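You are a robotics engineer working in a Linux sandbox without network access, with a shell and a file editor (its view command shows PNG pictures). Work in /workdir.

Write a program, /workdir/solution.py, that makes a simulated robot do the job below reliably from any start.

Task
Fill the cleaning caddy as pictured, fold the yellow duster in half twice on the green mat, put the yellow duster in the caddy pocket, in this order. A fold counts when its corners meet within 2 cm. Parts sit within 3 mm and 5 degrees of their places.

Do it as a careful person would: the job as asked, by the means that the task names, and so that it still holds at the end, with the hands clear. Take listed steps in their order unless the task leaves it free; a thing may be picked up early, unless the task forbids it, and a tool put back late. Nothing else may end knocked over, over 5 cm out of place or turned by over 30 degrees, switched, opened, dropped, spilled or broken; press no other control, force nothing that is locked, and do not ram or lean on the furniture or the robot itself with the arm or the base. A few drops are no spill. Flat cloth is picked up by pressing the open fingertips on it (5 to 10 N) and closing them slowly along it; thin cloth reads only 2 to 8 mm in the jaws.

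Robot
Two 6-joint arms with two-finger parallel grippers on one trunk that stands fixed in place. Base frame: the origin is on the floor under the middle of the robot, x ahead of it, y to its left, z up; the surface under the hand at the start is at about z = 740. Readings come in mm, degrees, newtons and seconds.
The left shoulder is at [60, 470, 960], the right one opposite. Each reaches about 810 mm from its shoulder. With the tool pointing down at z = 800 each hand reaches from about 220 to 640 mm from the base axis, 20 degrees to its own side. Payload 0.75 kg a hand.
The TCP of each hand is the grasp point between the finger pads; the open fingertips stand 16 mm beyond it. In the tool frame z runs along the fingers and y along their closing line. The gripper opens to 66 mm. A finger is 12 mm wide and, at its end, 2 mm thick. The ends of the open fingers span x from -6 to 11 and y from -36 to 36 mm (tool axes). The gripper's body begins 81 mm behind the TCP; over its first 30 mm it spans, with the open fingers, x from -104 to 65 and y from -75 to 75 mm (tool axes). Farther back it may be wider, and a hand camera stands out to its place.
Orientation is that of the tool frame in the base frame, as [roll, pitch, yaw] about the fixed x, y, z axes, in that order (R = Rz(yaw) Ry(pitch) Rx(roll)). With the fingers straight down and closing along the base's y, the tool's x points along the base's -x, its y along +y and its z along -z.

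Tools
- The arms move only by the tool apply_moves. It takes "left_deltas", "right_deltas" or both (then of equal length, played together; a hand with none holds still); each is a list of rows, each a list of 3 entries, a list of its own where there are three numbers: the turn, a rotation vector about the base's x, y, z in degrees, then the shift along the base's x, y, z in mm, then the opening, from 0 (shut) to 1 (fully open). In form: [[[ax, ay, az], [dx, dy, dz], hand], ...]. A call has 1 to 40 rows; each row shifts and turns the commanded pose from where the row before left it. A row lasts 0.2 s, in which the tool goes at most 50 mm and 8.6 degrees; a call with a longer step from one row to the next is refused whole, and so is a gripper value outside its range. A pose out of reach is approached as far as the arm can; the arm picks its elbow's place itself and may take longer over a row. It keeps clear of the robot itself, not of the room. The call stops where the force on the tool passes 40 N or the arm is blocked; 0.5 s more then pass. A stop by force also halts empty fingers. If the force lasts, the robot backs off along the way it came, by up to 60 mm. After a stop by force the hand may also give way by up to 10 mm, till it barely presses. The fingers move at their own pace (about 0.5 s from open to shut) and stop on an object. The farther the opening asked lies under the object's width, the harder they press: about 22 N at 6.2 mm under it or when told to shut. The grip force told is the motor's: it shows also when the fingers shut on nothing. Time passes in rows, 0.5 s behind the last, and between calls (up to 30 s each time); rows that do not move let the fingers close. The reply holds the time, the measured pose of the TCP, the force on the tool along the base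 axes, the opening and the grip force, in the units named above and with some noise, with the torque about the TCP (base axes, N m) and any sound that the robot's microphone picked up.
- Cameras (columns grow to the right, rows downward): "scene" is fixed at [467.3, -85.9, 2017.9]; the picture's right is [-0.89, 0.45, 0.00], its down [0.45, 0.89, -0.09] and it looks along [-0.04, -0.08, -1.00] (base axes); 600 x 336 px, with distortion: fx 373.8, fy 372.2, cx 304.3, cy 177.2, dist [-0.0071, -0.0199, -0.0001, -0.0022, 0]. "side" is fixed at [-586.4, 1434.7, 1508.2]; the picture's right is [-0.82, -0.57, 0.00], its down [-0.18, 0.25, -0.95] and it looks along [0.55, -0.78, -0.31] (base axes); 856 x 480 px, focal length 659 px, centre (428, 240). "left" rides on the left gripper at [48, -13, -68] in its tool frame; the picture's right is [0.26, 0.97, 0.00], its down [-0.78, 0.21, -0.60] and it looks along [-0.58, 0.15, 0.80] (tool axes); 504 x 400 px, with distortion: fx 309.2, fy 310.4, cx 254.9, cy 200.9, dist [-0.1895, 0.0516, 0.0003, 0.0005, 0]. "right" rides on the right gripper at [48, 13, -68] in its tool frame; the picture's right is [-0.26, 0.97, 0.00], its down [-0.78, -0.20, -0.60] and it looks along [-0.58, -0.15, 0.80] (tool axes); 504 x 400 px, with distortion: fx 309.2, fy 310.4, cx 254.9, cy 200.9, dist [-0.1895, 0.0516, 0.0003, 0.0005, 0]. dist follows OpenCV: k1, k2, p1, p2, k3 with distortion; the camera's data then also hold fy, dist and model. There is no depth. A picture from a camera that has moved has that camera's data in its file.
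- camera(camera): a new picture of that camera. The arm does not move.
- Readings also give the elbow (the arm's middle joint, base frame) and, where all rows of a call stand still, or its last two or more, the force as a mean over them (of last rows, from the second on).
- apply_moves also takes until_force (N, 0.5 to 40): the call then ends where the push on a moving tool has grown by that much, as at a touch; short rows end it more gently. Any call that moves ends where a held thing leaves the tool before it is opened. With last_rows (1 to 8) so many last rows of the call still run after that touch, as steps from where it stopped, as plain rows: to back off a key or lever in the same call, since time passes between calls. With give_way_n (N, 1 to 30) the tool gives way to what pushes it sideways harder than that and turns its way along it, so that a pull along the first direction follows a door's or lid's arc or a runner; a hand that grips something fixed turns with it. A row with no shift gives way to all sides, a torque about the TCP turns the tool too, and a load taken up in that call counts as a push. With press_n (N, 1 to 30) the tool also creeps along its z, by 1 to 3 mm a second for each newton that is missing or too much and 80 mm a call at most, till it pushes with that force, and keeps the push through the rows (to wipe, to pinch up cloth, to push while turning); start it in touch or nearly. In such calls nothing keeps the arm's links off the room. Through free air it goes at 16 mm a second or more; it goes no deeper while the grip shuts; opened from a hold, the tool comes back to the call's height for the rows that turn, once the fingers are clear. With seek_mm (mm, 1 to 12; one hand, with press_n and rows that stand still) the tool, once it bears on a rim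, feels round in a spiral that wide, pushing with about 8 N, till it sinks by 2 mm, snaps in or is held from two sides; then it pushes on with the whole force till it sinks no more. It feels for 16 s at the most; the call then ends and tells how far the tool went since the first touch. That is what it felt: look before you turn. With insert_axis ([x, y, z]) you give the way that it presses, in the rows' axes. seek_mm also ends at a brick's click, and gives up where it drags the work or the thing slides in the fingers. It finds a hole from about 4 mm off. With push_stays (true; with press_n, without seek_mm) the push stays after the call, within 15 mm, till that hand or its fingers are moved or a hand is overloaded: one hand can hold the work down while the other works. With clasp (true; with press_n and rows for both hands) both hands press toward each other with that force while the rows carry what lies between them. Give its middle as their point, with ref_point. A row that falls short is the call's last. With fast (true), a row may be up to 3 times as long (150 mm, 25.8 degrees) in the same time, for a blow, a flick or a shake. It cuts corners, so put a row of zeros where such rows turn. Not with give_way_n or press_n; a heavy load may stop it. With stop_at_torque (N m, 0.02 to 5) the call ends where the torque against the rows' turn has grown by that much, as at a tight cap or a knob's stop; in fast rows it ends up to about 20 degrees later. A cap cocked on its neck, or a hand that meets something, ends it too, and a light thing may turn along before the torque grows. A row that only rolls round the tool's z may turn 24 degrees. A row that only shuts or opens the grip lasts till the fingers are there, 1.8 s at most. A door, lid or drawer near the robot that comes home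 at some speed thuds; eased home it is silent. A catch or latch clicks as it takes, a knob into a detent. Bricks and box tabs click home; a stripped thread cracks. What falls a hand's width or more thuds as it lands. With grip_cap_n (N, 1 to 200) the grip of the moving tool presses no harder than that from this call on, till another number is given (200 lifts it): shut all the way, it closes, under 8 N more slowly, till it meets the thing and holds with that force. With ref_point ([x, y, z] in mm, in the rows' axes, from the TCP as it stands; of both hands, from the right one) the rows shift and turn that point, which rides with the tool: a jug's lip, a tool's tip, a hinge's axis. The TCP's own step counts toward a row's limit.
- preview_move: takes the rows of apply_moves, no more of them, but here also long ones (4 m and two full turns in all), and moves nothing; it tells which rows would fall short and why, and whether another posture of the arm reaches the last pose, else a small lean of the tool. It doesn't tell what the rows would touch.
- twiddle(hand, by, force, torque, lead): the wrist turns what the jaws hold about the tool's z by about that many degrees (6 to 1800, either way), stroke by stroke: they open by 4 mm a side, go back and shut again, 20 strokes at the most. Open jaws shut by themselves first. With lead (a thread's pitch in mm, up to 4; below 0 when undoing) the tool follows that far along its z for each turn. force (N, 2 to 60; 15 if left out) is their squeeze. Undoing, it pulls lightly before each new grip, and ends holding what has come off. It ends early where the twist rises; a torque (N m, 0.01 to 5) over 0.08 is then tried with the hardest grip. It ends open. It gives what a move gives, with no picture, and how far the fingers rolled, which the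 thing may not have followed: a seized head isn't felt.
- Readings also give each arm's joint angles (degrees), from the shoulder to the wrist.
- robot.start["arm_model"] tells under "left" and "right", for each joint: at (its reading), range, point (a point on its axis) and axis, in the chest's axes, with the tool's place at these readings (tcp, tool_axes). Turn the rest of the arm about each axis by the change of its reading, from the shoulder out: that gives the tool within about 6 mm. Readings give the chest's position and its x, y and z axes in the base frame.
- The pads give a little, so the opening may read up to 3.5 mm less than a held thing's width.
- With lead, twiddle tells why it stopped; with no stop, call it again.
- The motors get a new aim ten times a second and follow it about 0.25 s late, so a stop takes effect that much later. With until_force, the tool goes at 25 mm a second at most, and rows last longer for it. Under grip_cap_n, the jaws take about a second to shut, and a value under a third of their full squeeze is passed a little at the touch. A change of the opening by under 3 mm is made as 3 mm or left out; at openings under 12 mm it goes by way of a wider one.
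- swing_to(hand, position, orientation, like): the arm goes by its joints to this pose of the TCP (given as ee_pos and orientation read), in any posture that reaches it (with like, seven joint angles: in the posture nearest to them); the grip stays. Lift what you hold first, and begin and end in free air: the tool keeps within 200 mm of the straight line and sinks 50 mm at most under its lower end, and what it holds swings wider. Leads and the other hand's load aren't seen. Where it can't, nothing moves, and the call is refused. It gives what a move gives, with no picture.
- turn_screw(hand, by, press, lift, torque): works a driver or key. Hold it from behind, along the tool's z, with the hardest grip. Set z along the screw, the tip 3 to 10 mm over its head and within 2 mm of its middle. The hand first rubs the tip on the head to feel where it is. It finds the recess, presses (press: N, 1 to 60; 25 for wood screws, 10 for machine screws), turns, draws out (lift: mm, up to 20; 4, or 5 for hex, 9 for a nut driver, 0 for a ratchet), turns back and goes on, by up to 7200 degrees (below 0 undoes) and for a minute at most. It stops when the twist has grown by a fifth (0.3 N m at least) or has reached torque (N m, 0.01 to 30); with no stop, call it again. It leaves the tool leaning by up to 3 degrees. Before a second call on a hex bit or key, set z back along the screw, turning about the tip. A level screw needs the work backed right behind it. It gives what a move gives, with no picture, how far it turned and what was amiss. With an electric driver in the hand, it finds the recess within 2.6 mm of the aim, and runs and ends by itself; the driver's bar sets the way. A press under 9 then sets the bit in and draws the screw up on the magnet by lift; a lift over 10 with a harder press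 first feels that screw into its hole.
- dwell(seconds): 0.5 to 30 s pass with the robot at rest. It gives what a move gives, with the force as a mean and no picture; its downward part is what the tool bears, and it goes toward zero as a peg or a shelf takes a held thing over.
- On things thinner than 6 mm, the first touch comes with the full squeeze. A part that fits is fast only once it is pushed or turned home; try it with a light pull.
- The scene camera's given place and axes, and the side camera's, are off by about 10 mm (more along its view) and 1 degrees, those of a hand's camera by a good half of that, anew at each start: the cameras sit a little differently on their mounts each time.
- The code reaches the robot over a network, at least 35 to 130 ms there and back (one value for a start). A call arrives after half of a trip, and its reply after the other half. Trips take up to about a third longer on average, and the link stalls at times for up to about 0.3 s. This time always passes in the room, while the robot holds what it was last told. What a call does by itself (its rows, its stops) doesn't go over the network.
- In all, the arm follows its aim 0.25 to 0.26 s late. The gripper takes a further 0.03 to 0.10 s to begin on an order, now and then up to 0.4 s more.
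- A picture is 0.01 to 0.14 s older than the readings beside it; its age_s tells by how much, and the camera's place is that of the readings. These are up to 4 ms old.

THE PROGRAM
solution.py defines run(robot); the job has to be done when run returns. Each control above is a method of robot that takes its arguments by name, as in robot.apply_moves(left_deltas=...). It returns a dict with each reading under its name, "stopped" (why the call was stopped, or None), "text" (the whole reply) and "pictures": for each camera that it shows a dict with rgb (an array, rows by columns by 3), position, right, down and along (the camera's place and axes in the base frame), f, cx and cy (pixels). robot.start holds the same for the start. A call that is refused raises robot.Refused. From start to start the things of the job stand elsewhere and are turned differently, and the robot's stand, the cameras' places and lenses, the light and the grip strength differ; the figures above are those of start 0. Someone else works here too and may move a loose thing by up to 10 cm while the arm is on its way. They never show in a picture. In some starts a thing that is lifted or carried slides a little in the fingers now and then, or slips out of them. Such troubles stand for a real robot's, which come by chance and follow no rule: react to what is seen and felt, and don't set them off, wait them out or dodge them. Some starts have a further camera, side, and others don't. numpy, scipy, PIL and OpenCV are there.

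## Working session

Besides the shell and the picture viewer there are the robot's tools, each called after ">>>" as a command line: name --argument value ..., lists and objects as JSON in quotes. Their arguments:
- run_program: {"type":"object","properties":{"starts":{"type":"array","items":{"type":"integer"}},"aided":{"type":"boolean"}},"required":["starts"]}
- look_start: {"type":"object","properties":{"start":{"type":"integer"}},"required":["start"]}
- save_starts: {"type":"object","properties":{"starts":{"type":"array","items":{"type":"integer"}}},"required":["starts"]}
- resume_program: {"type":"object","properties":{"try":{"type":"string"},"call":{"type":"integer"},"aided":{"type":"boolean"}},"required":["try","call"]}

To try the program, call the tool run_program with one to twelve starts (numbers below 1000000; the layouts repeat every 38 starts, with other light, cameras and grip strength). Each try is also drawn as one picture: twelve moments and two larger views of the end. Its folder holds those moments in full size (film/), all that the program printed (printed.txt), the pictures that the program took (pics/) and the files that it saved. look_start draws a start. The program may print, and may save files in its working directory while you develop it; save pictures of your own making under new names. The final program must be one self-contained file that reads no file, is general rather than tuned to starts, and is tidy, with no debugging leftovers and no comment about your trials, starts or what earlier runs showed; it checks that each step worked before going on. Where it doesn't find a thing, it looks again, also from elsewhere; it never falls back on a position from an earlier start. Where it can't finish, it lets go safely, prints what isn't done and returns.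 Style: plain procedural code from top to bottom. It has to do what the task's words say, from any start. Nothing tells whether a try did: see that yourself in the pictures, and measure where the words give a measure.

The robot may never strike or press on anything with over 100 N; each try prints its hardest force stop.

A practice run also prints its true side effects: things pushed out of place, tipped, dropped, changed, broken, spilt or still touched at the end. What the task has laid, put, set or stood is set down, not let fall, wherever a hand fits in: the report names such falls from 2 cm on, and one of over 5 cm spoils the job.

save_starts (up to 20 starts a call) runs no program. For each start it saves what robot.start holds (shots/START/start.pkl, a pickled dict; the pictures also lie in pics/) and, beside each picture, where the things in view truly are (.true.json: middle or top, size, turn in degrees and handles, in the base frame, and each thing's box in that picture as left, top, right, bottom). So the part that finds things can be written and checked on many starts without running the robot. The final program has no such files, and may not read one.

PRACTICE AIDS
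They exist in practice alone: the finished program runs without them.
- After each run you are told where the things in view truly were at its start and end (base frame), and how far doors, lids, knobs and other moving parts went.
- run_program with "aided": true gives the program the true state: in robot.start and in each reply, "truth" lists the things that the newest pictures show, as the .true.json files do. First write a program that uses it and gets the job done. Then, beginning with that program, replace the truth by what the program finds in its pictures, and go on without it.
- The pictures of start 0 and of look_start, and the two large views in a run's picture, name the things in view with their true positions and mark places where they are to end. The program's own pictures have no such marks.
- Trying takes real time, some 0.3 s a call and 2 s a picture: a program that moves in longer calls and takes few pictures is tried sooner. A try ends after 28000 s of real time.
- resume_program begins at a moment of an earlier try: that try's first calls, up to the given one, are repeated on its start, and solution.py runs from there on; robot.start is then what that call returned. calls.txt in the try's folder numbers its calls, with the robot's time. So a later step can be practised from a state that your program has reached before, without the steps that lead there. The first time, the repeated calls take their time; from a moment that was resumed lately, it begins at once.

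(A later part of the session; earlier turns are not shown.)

```bash
cd /workdir; mkdir -p v; cat > mont.py <<'E'
import sys, cv2, numpy as np
def mont(files, cols, out, scale=1.0, labels=None):
    ims=[]
    for i,f in enumerate(files):
        im=cv2.imread(f) if isinstance(f,str) else f.copy()
        if scale!=1: im=cv2.resize(im,None,fx=scale,fy=scale,interpolation=cv2.INTER_CUBIC if scale>1 else cv2.INTER_AREA)
        lab=labels[i] if labels else (f if isinstance(f,str) else '')
        cv2.putText(im,str(lab)[-40:],(3,14),cv2.FONT_HERSHEY_SIMPLEX,0.45,(0,255,255),1)
        ims.append(im)
    h=max(i.shape[0] for i in ims); w=max(i.shape[1] for i in ims)
    rows=(len(ims)+cols-1)//cols
    M=np.zeros((rows*h,cols*w,3),np.uint8)
    for k,im in enumerate(ims):
        r,c=divmod(k,cols); M[r*h:r*h+im.shape[0],c*w:c*w+im.shape[1]]=im
    cv2.imwrite(out,M)
if __name__=='__main__':
    mont(sys.argv[4:],int(sys.argv[2]),sys.argv[1],float(sys.argv[3]))
E
python3 mont.py v/m1.png 3 1 shots/{0..11}/pics/000_scene.png
python3 mont.py v/m2.png 3 1 shots/{12..23}/pics/000_scene.png
python3 mont.py v/m3.png 3 1 shots/{24..37}/pics/000_scene.png
python3 - <<'E'
import json,pickle
for s in range(38):
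    st=pickle.load(open(f'shots/{s}/start.pkl','rb'))
    d={}
    for c in st['pictures']:
        for t in json.load(open(f'shots/{s}/pics/000_{c}.true.json'))['things']:
            d[t['name']]=t
    print(s, list(st['pictures']), st['left_ee_pos'], st['right_ee_pos'], st['pictures']['scene']['position'], st['pictures']['scene']['rgb'].shape, st['pictures']['left']['rgb'].shape)
    for n in ['cleaning caddy','yellow duster','green mat','caddy pocket']:
        t=d.get(n)
        print('    ',n,{k:v for k,v in t.items() if k in('centre','top','size','yaw','corners')} if t else None)
E
```

```text
0 ['scene', 'right', 'left', 'side'] [393.8, 605.2, 944.8] [382.1, -385.5, 1009.0] [ 467.3  -85.9 2017.9] (336, 600, 3) (400, 504, 3)
     cleaning caddy {'centre': [496.0, -529.0, 753.0], 'size': [200.0, 347.0, 26.0], 'yaw': -92.0}
     yellow duster {'centre': [414.0, -217.0, 743.0], 'corners': [[252.0, -90.0, 743.0], [285.0, -369.0, 744.0], [567.0, -340.0, 743.0], [534.0, -61.0, 743.0]]}
     green mat {'top': [410.0, -185.0, 742.0], 'size': [380.0, 360.0], 'yaw': -90.0}
     caddy pocket {'top': [423.0, -527.0, 746.0], 'size': [188.0, 188.0], 'yaw': -92.0}
1 ['scene', 'right', 'left', 'side'] [368.3, 660.2, 1015.6] [420.0, -311.0, 1016.2] [  99.5  285.8 1924.3] (336, 600, 3) (400, 504, 3)
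     cleaning caddy {'centre': [454.0, -427.0, 753.0], 'size': [200.0, 347.0, 26.0], 'yaw': 91.0}
     yellow duster {'centre': [461.0, -136.0, 743.0], 'corners': [[304.0, -2.0, 743.0], [326.0, -282.0, 744.0], [609.0, -265.0, 743.0], [587.0, 15.0, 743.0]]}
     green mat {'top': [460.0, -135.0, 742.0], 'size': [380.0, 360.0], 'yaw': -90.0}
     caddy pocket {'top': [527.0, -427.0, 746.0], 'size': [188.0, 188.0], 'yaw': 91.0}
2 ['scene', 'right', 'left', 'side'] [330.8, 711.9, 1057.9] [322.9, -141.2, 1025.6] [  88.3  130.7 1920.9] (336, 600, 3) (400, 504, 3)
     cleaning caddy {'centre': [476.0, -413.0, 753.0], 'size': [200.0, 347.0, 26.0], 'yaw': 97.0}
     yellow duster {'centre': [511.0, -36.0, 743.0], 'corners': [[354.0, 98.0, 743.0], [376.0, -182.0, 744.0], [659.0, -165.0, 743.0], [637.0, 115.0, 743.0]]}
     green mat {'top': [510.0, -35.0, 742.0], 'size': [380.0, 360.0], 'yaw': -90.0}
     caddy pocket {'top': [548.0, -403.0, 746.0], 'size': [188.0, 188.0], 'yaw': 97.0}
3 ['scene', 'right', 'left', 'side'] [437.5, 737.6, 948.4] [375.7, -252.3, 1065.6] [ -33.7   40.9 1957.9] (336, 600, 3) (400, 504, 3)
     cleaning caddy {'centre': [471.0, -455.0, 753.0], 'size': [200.0, 347.0, 26.0], 'yaw': 103.0}
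     yellow duster {'centre': [470.0, -66.0, 743.0], 'corners': [[320.0, 75.0, 743.0], [328.0, -206.0, 744.0], [612.0, -202.0, 743.0], [603.0, 79.0, 743.0]]}
     green mat {'top': [460.0, -85.0, 742.0], 'size': [380.0, 360.0], 'yaw': -90.0}
     caddy pocket {'top': [543.0, -438.0, 746.0], 'size': [188.0, 188.0], 'yaw': 103.0}
4 ['scene', 'right', 'left', 'side'] [363.0, 206.8, 1050.7] [328.0, -129.9, 1014.7] [  92.1 -189.2 1851.2] (336, 600, 3) (400, 504, 3)
     cleaning caddy {'centre': [506.0, -346.0, 753.0], 'size': [200.0, 347.0, 26.0], 'yaw': -80.0}
     yellow duster {'centre': [481.0, 18.0, 743.0], 'corners': [[319.0, 145.0, 743.0], [352.0, -134.0, 744.0], [635.0, -105.0, 743.0], [601.0, 174.0, 743.0]]}
     green mat {'top': [460.0, 15.0, 742.0], 'size': [380.0, 360.0], 'yaw': -90.0}
     caddy pocket {'top': [434.0, -359.0, 746.0], 'size': [188.0, 188.0], 'yaw': -80.0}
5 ['scene', 'right', 'left', 'side'] [327.8, 130.5, 988.9] [381.5, -166.3, 981.5] [  38.2  236.1 2174.9] (336, 600, 3) (400, 504, 3)
     cleaning caddy {'centre': [557.0, -436.0, 753.0], 'size': [200.0, 347.0, 26.0], 'yaw': 106.0}
     yellow duster {'centre': [448.0, -49.0, 743.0], 'corners': [[299.0, 94.0, 743.0], [305.0, -187.0, 744.0], [588.0, -187.0, 743.0], [583.0, 94.0, 743.0]]}
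     green mat {'top': [460.0, -35.0, 742.0], 'size': [380.0, 360.0], 'yaw': -90.0}
     caddy pocket {'top': [628.0, -416.0, 746.0], 'size': [188.0, 188.0], 'yaw': 106.0}
6 ['scene', 'right', 'left', 'side'] [307.3, 735.7, 1044.8] [334.5, -109.5, 1014.0] [ 106.3   -8.2 1917.8] (336, 600, 3) (400, 504, 3)
     cleaning caddy {'centre': [464.0, -347.0, 753.0], 'size': [200.0, 347.0, 26.0], 'yaw': -80.0}
     yellow duster {'centre': [449.0, 23.0, 743.0], 'corners': [[302.0, 168.0, 743.0], [304.0, -113.0, 744.0], [587.0, -116.0, 743.0], [586.0, 165.0, 743.0]]}
     green mat {'top': [460.0, 15.0, 742.0], 'size': [380.0, 360.0], 'yaw': -90.0}
     caddy pocket {'top': [392.0, -359.0, 746.0], 'size': [188.0, 188.0], 'yaw': -80.0}
7 ['scene', 'right', 'left', 'side'] [265.2, 114.8, 1074.8] [328.0, -129.7, 1001.5] [ -69.3  122.  2136.8] (336, 600, 3) (400, 504, 3)
     cleaning caddy {'centre': [473.0, -357.0, 753.0], 'size': [200.0, 347.0, 26.0], 'yaw': -84.0}
     yellow duster {'centre': [481.0, 5.0, 743.0], 'corners': [[325.0, 140.0, 743.0], [345.0, -140.0, 744.0], [628.0, -125.0, 743.0], [608.0, 155.0, 743.0]]}
     green mat {'top': [460.0, 15.0, 742.0], 'size': [380.0, 360.0], 'yaw': -90.0}
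     caddy pocket {'top': [400.0, -365.0, 746.0], 'size': [188.0, 188.0], 'yaw': -84.0}
8 ['scene', 'right', 'left', 'side'] [315.9, 727.9, 1050.1] [270.6, -99.4, 1069.8] [ 142.5  145.9 1976.6] (336, 600, 3) (400, 504, 3)
     cleaning caddy {'centre': [471.0, -354.0, 753.0], 'size': [200.0, 347.0, 26.0], 'yaw': -93.0}
     yellow duster {'centre': [474.0, -22.0, 743.0], 'corners': [[317.0, 111.0, 743.0], [340.0, -169.0, 744.0], [623.0, -150.0, 743.0], [600.0, 130.0, 743.0]]}
     green mat {'top': [460.0, 15.0, 742.0], 'size': [380.0, 360.0], 'yaw': -90.0}
     caddy pocket {'top': [398.0, -350.0, 746.0], 'size': [188.0, 188.0], 'yaw': -93.0}
9 ['scene', 'right', 'left', 'side'] [343.4, 696.0, 1020.1] [352.9, -222.5, 1019.3] [ 400.3  -41.5 2033.5] (336, 600, 3) (400, 504, 3)
     cleaning caddy {'centre': [548.0, -442.0, 753.0], 'size': [200.0, 347.0, 26.0], 'yaw': 100.0}
     yellow duster {'centre': [438.0, -76.0, 743.0], 'corners': [[281.0, 58.0, 743.0], [303.0, -223.0, 744.0], [587.0, -204.0, 743.0], [564.0, 76.0, 743.0]]}
     green mat {'top': [460.0, -85.0, 742.0], 'size': [380.0, 360.0], 'yaw': -90.0}
     caddy pocket {'top': [621.0, -429.0, 746.0], 'size': [188.0, 188.0], 'yaw': 100.0}
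10 ['scene', 'right', 'left', 'side'] [318.0, 154.3, 1054.3] [330.0, -123.0, 1018.0] [ 633.8 -212.9 1808.5] (336, 600, 3) (400, 504, 3)
     cleaning caddy {'centre': [443.0, -311.0, 753.0], 'size': [200.0, 347.0, 26.0], 'yaw': -96.0}
     yellow duster {'centre': [479.0, 5.0, 743.0], 'corners': [[324.0, 141.0, 743.0], [342.0, -139.0, 744.0], [625.0, -126.0, 743.0], [607.0, 154.0, 743.0]]}
     green mat {'top': [460.0, 15.0, 742.0], 'size': [380.0, 360.0], 'yaw': -90.0}
     caddy pocket {'top': [370.0, -304.0, 746.0], 'size': [188.0, 188.0], 'yaw': -96.0}
11 ['scene', 'right', 'left', 'side'] [327.4, 131.5, 1015.7] [308.8, -171.6, 1085.4] [ 484.2 -163.8 1903.2] (336, 600, 3) (400, 504, 3)
     cleaning caddy {'centre': [438.0, -427.0, 753.0], 'size': [200.0, 347.0, 26.0], 'yaw': -3.0}
     yellow duster {'centre': [458.0, -14.0, 743.0], 'corners': [[292.0, 108.0, 743.0], [334.0, -170.0, 744.0], [615.0, -132.0, 743.0], [573.0, 146.0, 743.0]]}
     green mat {'top': [460.0, -35.0, 742.0], 'size': [380.0, 360.0], 'yaw': -90.0}
     caddy pocket {'top': [434.0, -500.0, 746.0], 'size': [188.0, 188.0], 'yaw': -3.0}
12 ['scene', 'right', 'left', 'side'] [367.9, 197.3, 1034.8] [261.9, -121.5, 1076.6] [ 630.7 -211.8 1865.6] (336, 600, 3) (400, 504, 3)
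     cleaning caddy {'centre': [472.0, -394.0, 753.0], 'size': [200.0, 347.0, 26.0], 'yaw': -102.0}
     yellow duster {'centre': [448.0, 17.0, 743.0], 'corners': [[297.0, 157.0, 743.0], [307.0, -124.0, 744.0], [591.0, -118.0, 743.0], [580.0, 163.0, 743.0]]}
     green mat {'top': [460.0, 15.0, 742.0], 'size': [380.0, 360.0], 'yaw': -90.0}
     caddy pocket {'top': [400.0, -378.0, 746.0], 'size': [188.0, 188.0], 'yaw': -102.0}
13 ['scene', 'right', 'left', 'side'] [363.9, 204.5, 1027.8] [272.3, -93.6, 1074.0] [ 641.9 -295.4 2190.4] (336, 600, 3) (400, 504, 3)
     cleaning caddy {'centre': [493.0, -381.0, 753.0], 'size': [200.0, 347.0, 26.0], 'yaw': 98.0}
     yellow duster {'centre': [451.0, 4.0, 743.0], 'corners': [[283.0, 124.0, 743.0], [330.0, -154.0, 744.0], [610.0, -111.0, 743.0], [563.0, 166.0, 743.0]]}
     green mat {'top': [460.0, 15.0, 742.0], 'size': [380.0, 360.0], 'yaw': -90.0}
     caddy pocket {'top': [566.0, -370.0, 746.0], 'size': [188.0, 188.0], 'yaw': 98.0}
14 ['scene', 'right', 'left', 'side'] [424.2, 758.0, 1008.0] [406.3, -243.4, 1029.9] [  45.1  160.4 1954.6] (336, 600, 3) (400, 504, 3)
     cleaning caddy {'centre': [454.0, -395.0, 753.0], 'size': [200.0, 347.0, 26.0], 'yaw': -90.0}
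     yellow duster {'centre': [475.0, -93.0, 743.0], 'corners': [[313.0, 35.0, 743.0], [346.0, -244.0, 744.0], [628.0, -216.0, 743.0], [595.0, 63.0, 743.0]]}
     green mat {'top': [460.0, -85.0, 742.0], 'size': [380.0, 360.0], 'yaw': -90.0}
     caddy pocket {'top': [381.0, -395.0, 746.0], 'size': [188.0, 188.0], 'yaw': -90.0}
15 ['scene', 'right', 'left', 'side'] [328.9, 127.8, 1031.9] [372.5, -186.8, 1014.4] [  16.  -445.8 2185.9] (336, 600, 3) (400, 504, 3)
     cleaning caddy {'centre': [478.0, -471.0, 753.0], 'size': [200.0, 347.0, 26.0], 'yaw': -85.0}
     yellow duster {'centre': [446.0, -95.0, 743.0], 'corners': [[295.0, 46.0, 743.0], [305.0, -235.0, 744.0], [589.0, -230.0, 743.0], [578.0, 51.0, 743.0]]}
     green mat {'top': [460.0, -85.0, 742.0], 'size': [380.0, 360.0], 'yaw': -90.0}
     caddy pocket {'top': [405.0, -477.0, 746.0], 'size': [188.0, 188.0], 'yaw': -85.0}
16 ['scene', 'right', 'left', 'side'] [364.1, 669.7, 1064.7] [369.5, -193.3, 995.4] [ 260.2 -141.3 2031.1] (336, 600, 3) (400, 504, 3)
     cleaning caddy {'centre': [643.0, -500.0, 753.0], 'size': [200.0, 347.0, 26.0], 'yaw': 93.0}
     yellow duster {'centre': [511.0, -136.0, 743.0], 'corners': [[354.0, -2.0, 743.0], [376.0, -282.0, 744.0], [659.0, -265.0, 743.0], [637.0, 15.0, 743.0]]}
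     green mat {'top': [510.0, -135.0, 742.0], 'size': [380.0, 360.0], 'yaw': -90.0}
     caddy pocket {'top': [716.0, -496.0, 746.0], 'size': [188.0, 188.0], 'yaw': 93.0}
17 ['scene', 'right', 'left', 'side'] [335.9, 106.6, 989.6] [323.8, -139.5, 1006.7] [ 238.7  181.3 1811.6] (336, 600, 3) (400, 504, 3)
     cleaning caddy {'centre': [438.0, -427.0, 753.0], 'size': [200.0, 347.0, 26.0], 'yaw': 7.0}
     yellow duster {'centre': [520.0, -28.0, 743.0], 'corners': [[355.0, 96.0, 743.0], [395.0, -183.0, 744.0], [676.0, -147.0, 743.0], [636.0, 131.0, 743.0]]}
     green mat {'top': [510.0, -35.0, 742.0], 'size': [380.0, 360.0], 'yaw': -90.0}
     caddy pocket {'top': [447.0, -500.0, 746.0], 'size': [188.0, 188.0], 'yaw': 7.0}
18 ['scene', 'right', 'left', 'side'] [333.1, 710.2, 1075.9] [378.0, -175.6, 986.7] [ -78.7  104.6 2315.4] (336, 600, 3) (400, 504, 3)
     cleaning caddy {'centre': [494.0, -403.0, 754.0], 'size': [200.0, 347.0, 26.0], 'yaw': -173.0}
     yellow duster {'centre': [461.0, -36.0, 743.0], 'corners': [[304.0, 98.0, 743.0], [326.0, -182.0, 744.0], [609.0, -165.0, 743.0], [587.0, 115.0, 743.0]]}
     green mat {'top': [460.0, -35.0, 742.0], 'size': [380.0, 360.0], 'yaw': -90.0}
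     caddy pocket {'top': [485.0, -330.0, 747.0], 'size': [188.0, 188.0], 'yaw': -173.0}
19 ['scene', 'right', 'left', 'side'] [372.7, 650.9, 972.9] [376.8, -294.2, 982.8] [ 220.4  -53.6 2025.6] (336, 600, 3) (400, 504, 3)
     cleaning caddy {'centre': [528.0, -528.0, 753.0], 'size': [200.0, 347.0, 26.0], 'yaw': -82.0}
     yellow duster {'centre': [454.0, -145.0, 743.0], 'corners': [[304.0, -3.0, 743.0], [311.0, -284.0, 744.0], [595.0, -282.0, 743.0], [588.0, -1.0, 743.0]]}
     green mat {'top': [460.0, -135.0, 742.0], 'size': [380.0, 360.0], 'yaw': -90.0}
     caddy pocket {'top': [455.0, -538.0, 746.0], 'size': [188.0, 188.0], 'yaw': -82.0}
20 ['scene', 'right', 'left', 'side'] [390.1, 145.3, 953.2] [405.3, -241.0, 1034.9] [ 616.2 -430.6 2186. ] (336, 600, 3) (400, 504, 3)
     cleaning caddy {'centre': [512.0, -436.0, 753.0], 'size': [200.0, 347.0, 26.0], 'yaw': -85.0}
     yellow duster {'centre': [450.0, -109.0, 743.0], 'corners': [[293.0, 25.0, 743.0], [315.0, -255.0, 744.0], [598.0, -238.0, 743.0], [576.0, 42.0, 743.0]]}
     green mat {'top': [460.0, -85.0, 742.0], 'size': [380.0, 360.0], 'yaw': -90.0}
     caddy pocket {'top': [439.0, -443.0, 746.0], 'size': [188.0, 188.0], 'yaw': -85.0}
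21 ['scene', 'right', 'left', 'side'] [353.4, 682.9, 1026.9] [376.6, -179.2, 992.7] [ 148.8    6.4 1947.9] (336, 600, 3) (400, 504, 3)
     cleaning caddy {'centre': [486.0, -427.0, 753.0], 'size': [200.0, 347.0, 26.0], 'yaw': -94.0}
     yellow duster {'centre': [475.0, -102.0, 743.0], 'corners': [[311.0, 23.0, 743.0], [348.0, -256.0, 744.0], [630.0, -223.0, 743.0], [593.0, 56.0, 743.0]]}
     green mat {'top': [460.0, -85.0, 742.0], 'size': [380.0, 360.0], 'yaw': -90.0}
     caddy pocket {'top': [413.0, -422.0, 746.0], 'size': [188.0, 188.0], 'yaw': -94.0}
22 ['scene', 'right', 'left', 'side'] [308.2, 734.6, 1026.2] [335.5, -107.1, 1002.8] [  78.7  161.3 1995.7] (336, 600, 3) (400, 504, 3)
     cleaning caddy {'centre': [495.0, -355.0, 753.0], 'size': [200.0, 347.0, 26.0], 'yaw': -76.0}
     yellow duster {'centre': [448.0, 44.0, 743.0], 'corners': [[297.0, 185.0, 743.0], [307.0, -96.0, 744.0], [590.0, -92.0, 743.0], [581.0, 189.0, 743.0]]}
     green mat {'top': [460.0, 15.0, 742.0], 'size': [380.0, 360.0], 'yaw': -90.0}
     caddy pocket {'top': [423.0, -374.0, 746.0], 'size': [188.0, 188.0], 'yaw': -76.0}
23 ['scene', 'right', 'left', 'side'] [322.5, 143.4, 1064.3] [309.0, -171.0, 1077.6] [ 631.1  269.4 1808. ] (336, 600, 3) (400, 504, 3)
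     cleaning caddy {'centre': [444.0, -398.0, 753.0], 'size': [200.0, 347.0, 26.0], 'yaw': -88.0}
     yellow duster {'centre': [406.0, -12.0, 743.0], 'corners': [[254.0, 127.0, 743.0], [266.0, -154.0, 744.0], [550.0, -146.0, 743.0], [537.0, 135.0, 743.0]]}
     green mat {'top': [410.0, -35.0, 742.0], 'size': [380.0, 360.0], 'yaw': -90.0}
     caddy pocket {'top': [371.0, -401.0, 746.0], 'size': [188.0, 188.0], 'yaw': -88.0}
24 ['scene', 'right', 'left', 'side'] [356.4, 680.6, 1057.1] [385.6, -277.3, 1073.3] [ 113.    43.3 2045.3] (336, 600, 3) (400, 504, 3)
     cleaning caddy {'centre': [533.0, -518.0, 753.0], 'size': [200.0, 347.0, 26.0], 'yaw': -92.0}
     yellow duster {'centre': [457.0, -100.0, 743.0], 'corners': [[298.0, 31.0, 743.0], [324.0, -249.0, 744.0], [607.0, -227.0, 743.0], [581.0, 53.0, 743.0]]}
     green mat {'top': [460.0, -85.0, 742.0], 'size': [380.0, 360.0], 'yaw': -90.0}
     caddy pocket {'top': [460.0, -515.0, 746.0], 'size': [188.0, 188.0], 'yaw': -92.0}
25 ['scene', 'right', 'left', 'side'] [464.5, 286.4, 976.5] [339.0, -94.1, 983.8] [ 552.     9.2 1857.7] (336, 600, 3) (400, 504, 3)
     cleaning caddy {'centre': [457.0, -351.0, 753.0], 'size': [200.0, 347.0, 26.0], 'yaw': -86.0}
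     yellow duster {'centre': [448.0, -10.0, 743.0], 'corners': [[298.0, 131.0, 743.0], [306.0, -150.0, 744.0], [590.0, -146.0, 743.0], [581.0, 135.0, 743.0]]}
     green mat {'top': [460.0, 15.0, 742.0], 'size': [380.0, 360.0], 'yaw': -90.0}
     caddy pocket {'top': [384.0, -356.0, 746.0], 'size': [188.0, 188.0], 'yaw': -86.0}
26 ['scene', 'right', 'left', 'side'] [340.6, 91.0, 1043.7] [359.2, -212.7, 1016.0] [ 654.    -8.1 2181.6] (336, 600, 3) (400, 504, 3)
     cleaning caddy {'centre': [447.0, -435.0, 754.0], 'size': [200.0, 347.0, 26.0], 'yaw': -14.0}
     yellow duster {'centre': [464.0, -70.0, 743.0], 'corners': [[300.0, 55.0, 743.0], [337.0, -224.0, 744.0], [619.0, -191.0, 743.0], [582.0, 88.0, 743.0]]}
     green mat {'top': [460.0, -85.0, 742.0], 'size': [380.0, 360.0], 'yaw': -90.0}
     caddy pocket {'top': [430.0, -507.0, 747.0], 'size': [188.0, 188.0], 'yaw': -14.0}
27 ['scene', 'right', 'left', 'side'] [337.7, 102.9, 1036.9] [318.7, -151.8, 1038.9] [ 156.2   69.5 1862.4] (336, 600, 3) (400, 504, 3)
     cleaning caddy {'centre': [585.0, -465.0, 753.0], 'size': [200.0, 347.0, 26.0], 'yaw': 83.0}
     yellow duster {'centre': [454.0, -72.0, 743.0], 'corners': [[300.0, 65.0, 743.0], [316.0, -216.0, 744.0], [600.0, -204.0, 743.0], [583.0, 76.0, 743.0]]}
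     green mat {'top': [460.0, -85.0, 742.0], 'size': [380.0, 360.0], 'yaw': -90.0}
     caddy pocket {'top': [658.0, -475.0, 746.0], 'size': [188.0, 188.0], 'yaw': 83.0}
28 ['scene', 'right', 'left', 'side'] [383.4, 164.2, 976.3] [271.2, -98.9, 1056.6] [ 634.  -120.6 2224.3] (336, 600, 3) (400, 504, 3)
     cleaning caddy {'centre': [490.0, -366.0, 753.0], 'size': [200.0, 347.0, 26.0], 'yaw': 2.0}
     yellow duster {'centre': [461.0, 14.0, 743.0], 'corners': [[304.0, 148.0, 743.0], [326.0, -132.0, 744.0], [609.0, -115.0, 743.0], [587.0, 165.0, 743.0]]}
     green mat {'top': [460.0, 15.0, 742.0], 'size': [380.0, 360.0], 'yaw': -90.0}
     caddy pocket {'top': [492.0, -439.0, 746.0], 'size': [188.0, 188.0], 'yaw': 2.0}
29 ['scene', 'right', 'left', 'side'] [339.8, 95.6, 1042.7] [367.9, -196.7, 994.4] [  26.1   84.  2163.2] (336, 600, 3) (400, 504, 3)
     cleaning caddy {'centre': [525.0, -422.0, 753.0], 'size': [200.0, 347.0, 26.0], 'yaw': -87.0}
     yellow duster {'centre': [485.0, -105.0, 743.0], 'corners': [[325.0, 25.0, 743.0], [353.0, -254.0, 744.0], [636.0, -230.0, 743.0], [608.0, 49.0, 743.0]]}
     green mat {'top': [460.0, -85.0, 742.0], 'size': [380.0, 360.0], 'yaw': -90.0}
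     caddy pocket {'top': [451.0, -426.0, 746.0], 'size': [188.0, 188.0], 'yaw': -87.0}
30 ['scene', 'right', 'left', 'side'] [284.6, 47.4, 1076.7] [343.4, -237.8, 1026.1] [ 586.2  202.7 2172.9] (336, 600, 3) (400, 504, 3)
     cleaning caddy {'centre': [471.0, -437.0, 753.0], 'size': [200.0, 347.0, 26.0], 'yaw': -88.0}
     yellow duster {'centre': [461.0, -86.0, 743.0], 'corners': [[304.0, 48.0, 743.0], [326.0, -232.0, 744.0], [609.0, -215.0, 743.0], [587.0, 65.0, 743.0]]}
     green mat {'top': [460.0, -85.0, 742.0], 'size': [380.0, 360.0], 'yaw': -90.0}
     caddy pocket {'top': [397.0, -439.0, 746.0], 'size': [188.0, 188.0], 'yaw': -88.0}
31 ['scene', 'right', 'left', 'side'] [347.2, 691.9, 1056.3] [316.3, -156.6, 1033.5] [  15.8  312.1 2259.9] (336, 600, 3) (400, 504, 3)
     cleaning caddy {'centre': [511.0, -458.0, 753.0], 'size': [200.0, 347.0, 26.0], 'yaw': 96.0}
     yellow duster {'centre': [444.0, -20.0, 743.0], 'corners': [[287.0, 114.0, 743.0], [309.0, -166.0, 744.0], [592.0, -149.0, 743.0], [570.0, 131.0, 743.0]]}
     green mat {'top': [460.0, -35.0, 742.0], 'size': [380.0, 360.0], 'yaw': -90.0}
     caddy pocket {'top': [584.0, -451.0, 746.0], 'size': [188.0, 188.0], 'yaw': 96.0}
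32 ['scene', 'right', 'left', 'side'] [339.9, 93.8, 1017.6] [324.6, -138.2, 990.6] [ 175.8  132.5 1877.4] (336, 600, 3) (400, 504, 3)
     cleaning caddy {'centre': [469.0, -414.0, 753.0], 'size': [200.0, 347.0, 26.0], 'yaw': -69.0}
     yellow duster {'centre': [456.0, -16.0, 743.0], 'corners': [[287.0, 103.0, 743.0], [336.0, -174.0, 744.0], [616.0, -130.0, 743.0], [567.0, 146.0, 743.0]]}
     green mat {'top': [460.0, -35.0, 742.0], 'size': [380.0, 360.0], 'yaw': -90.0}
     caddy pocket {'top': [401.0, -441.0, 746.0], 'size': [188.0, 188.0], 'yaw': -69.0}
33 ['scene', 'right', 'left', 'side'] [371.6, 654.1, 1015.7] [440.5, -371.7, 976.6] [ 341.7 -217.7 2004. ] (336, 600, 3) (400, 504, 3)
     cleaning caddy {'centre': [515.0, -527.0, 753.0], 'size': [200.0, 347.0, 26.0], 'yaw': 80.0}
     yellow duster {'centre': [515.0, -152.0, 743.0], 'corners': [[358.0, -18.0, 743.0], [380.0, -298.0, 744.0], [663.0, -281.0, 743.0], [641.0, -1.0, 743.0]]}
     green mat {'top': [510.0, -135.0, 742.0], 'size': [380.0, 360.0], 'yaw': -90.0}
     caddy pocket {'top': [588.0, -539.0, 746.0], 'size': [188.0, 188.0], 'yaw': 80.0}
34 ['scene', 'right', 'left', 'side'] [362.4, 668.7, 1017.0] [354.5, -220.0, 1019.3] [ 396.7 -163.8 2043.3] (336, 600, 3) (400, 504, 3)
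     cleaning caddy {'centre': [476.0, -510.0, 753.0], 'size': [200.0, 347.0, 26.0], 'yaw': -75.0}
     yellow duster {'centre': [461.0, -136.0, 743.0], 'corners': [[304.0, -2.0, 743.0], [326.0, -282.0, 744.0], [609.0, -265.0, 743.0], [587.0, 15.0, 743.0]]}
     green mat {'top': [460.0, -135.0, 742.0], 'size': [380.0, 360.0], 'yaw': -90.0}
     caddy pocket {'top': [405.0, -529.0, 746.0], 'size': [188.0, 188.0], 'yaw': -75.0}
35 ['scene', 'right', 'left', 'side'] [321.2, 145.4, 1065.0] [334.1, -112.8, 1050.6] [ 124.9  160.9 1818.4] (336, 600, 3) (400, 504, 3)
     cleaning caddy {'centre': [490.0, -356.0, 753.0], 'size': [200.0, 347.0, 26.0], 'yaw': -81.0}
     yellow duster {'centre': [478.0, 32.0, 743.0], 'corners': [[322.0, 167.0, 743.0], [342.0, -114.0, 744.0], [625.0, -98.0, 743.0], [605.0, 182.0, 743.0]]}
     green mat {'top': [460.0, 15.0, 742.0], 'size': [380.0, 360.0], 'yaw': -90.0}
     caddy pocket {'top': [417.0, -368.0, 746.0], 'size': [188.0, 188.0], 'yaw': -81.0}
36 ['scene', 'right', 'left', 'side'] [268.4, 107.6, 1066.8] [376.9, -177.9, 978.7] [  37.2  -87.3 2154.8] (336, 600, 3) (400, 504, 3)
     cleaning caddy {'centre': [479.0, -371.0, 753.0], 'size': [200.0, 347.0, 26.0], 'yaw': 97.0}
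     yellow duster {'centre': [446.0, 30.0, 743.0], 'corners': [[287.0, 161.0, 743.0], [313.0, -119.0, 744.0], [596.0, -97.0, 743.0], [570.0, 183.0, 743.0]]}
     green mat {'top': [460.0, 15.0, 742.0], 'size': [380.0, 360.0], 'yaw': -90.0}
     caddy pocket {'top': [551.0, -361.0, 746.0], 'size': [188.0, 188.0], 'yaw': 97.0}
37 ['scene', 'right', 'left', 'side'] [354.6, 679.0, 982.9] [447.4, -290.8, 984.5] [ 177.5 -278.6 1976.2] (336, 600, 3) (400, 504, 3)
     cleaning caddy {'centre': [522.0, -496.0, 753.0], 'size': [200.0, 347.0, 26.0], 'yaw': 78.0}
     yellow duster {'centre': [522.0, -86.0, 743.0], 'corners': [[369.0, 52.0, 743.0], [383.0, -228.0, 744.0], [666.0, -219.0, 743.0], [652.0, 61.0, 743.0]]}
     green mat {'top': [510.0, -85.0, 742.0], 'size': [380.0, 360.0], 'yaw': -90.0}
     caddy pocket {'top': [594.0, -511.0, 746.0], 'size': [188.0, 188.0], 'yaw': 78.0}
```

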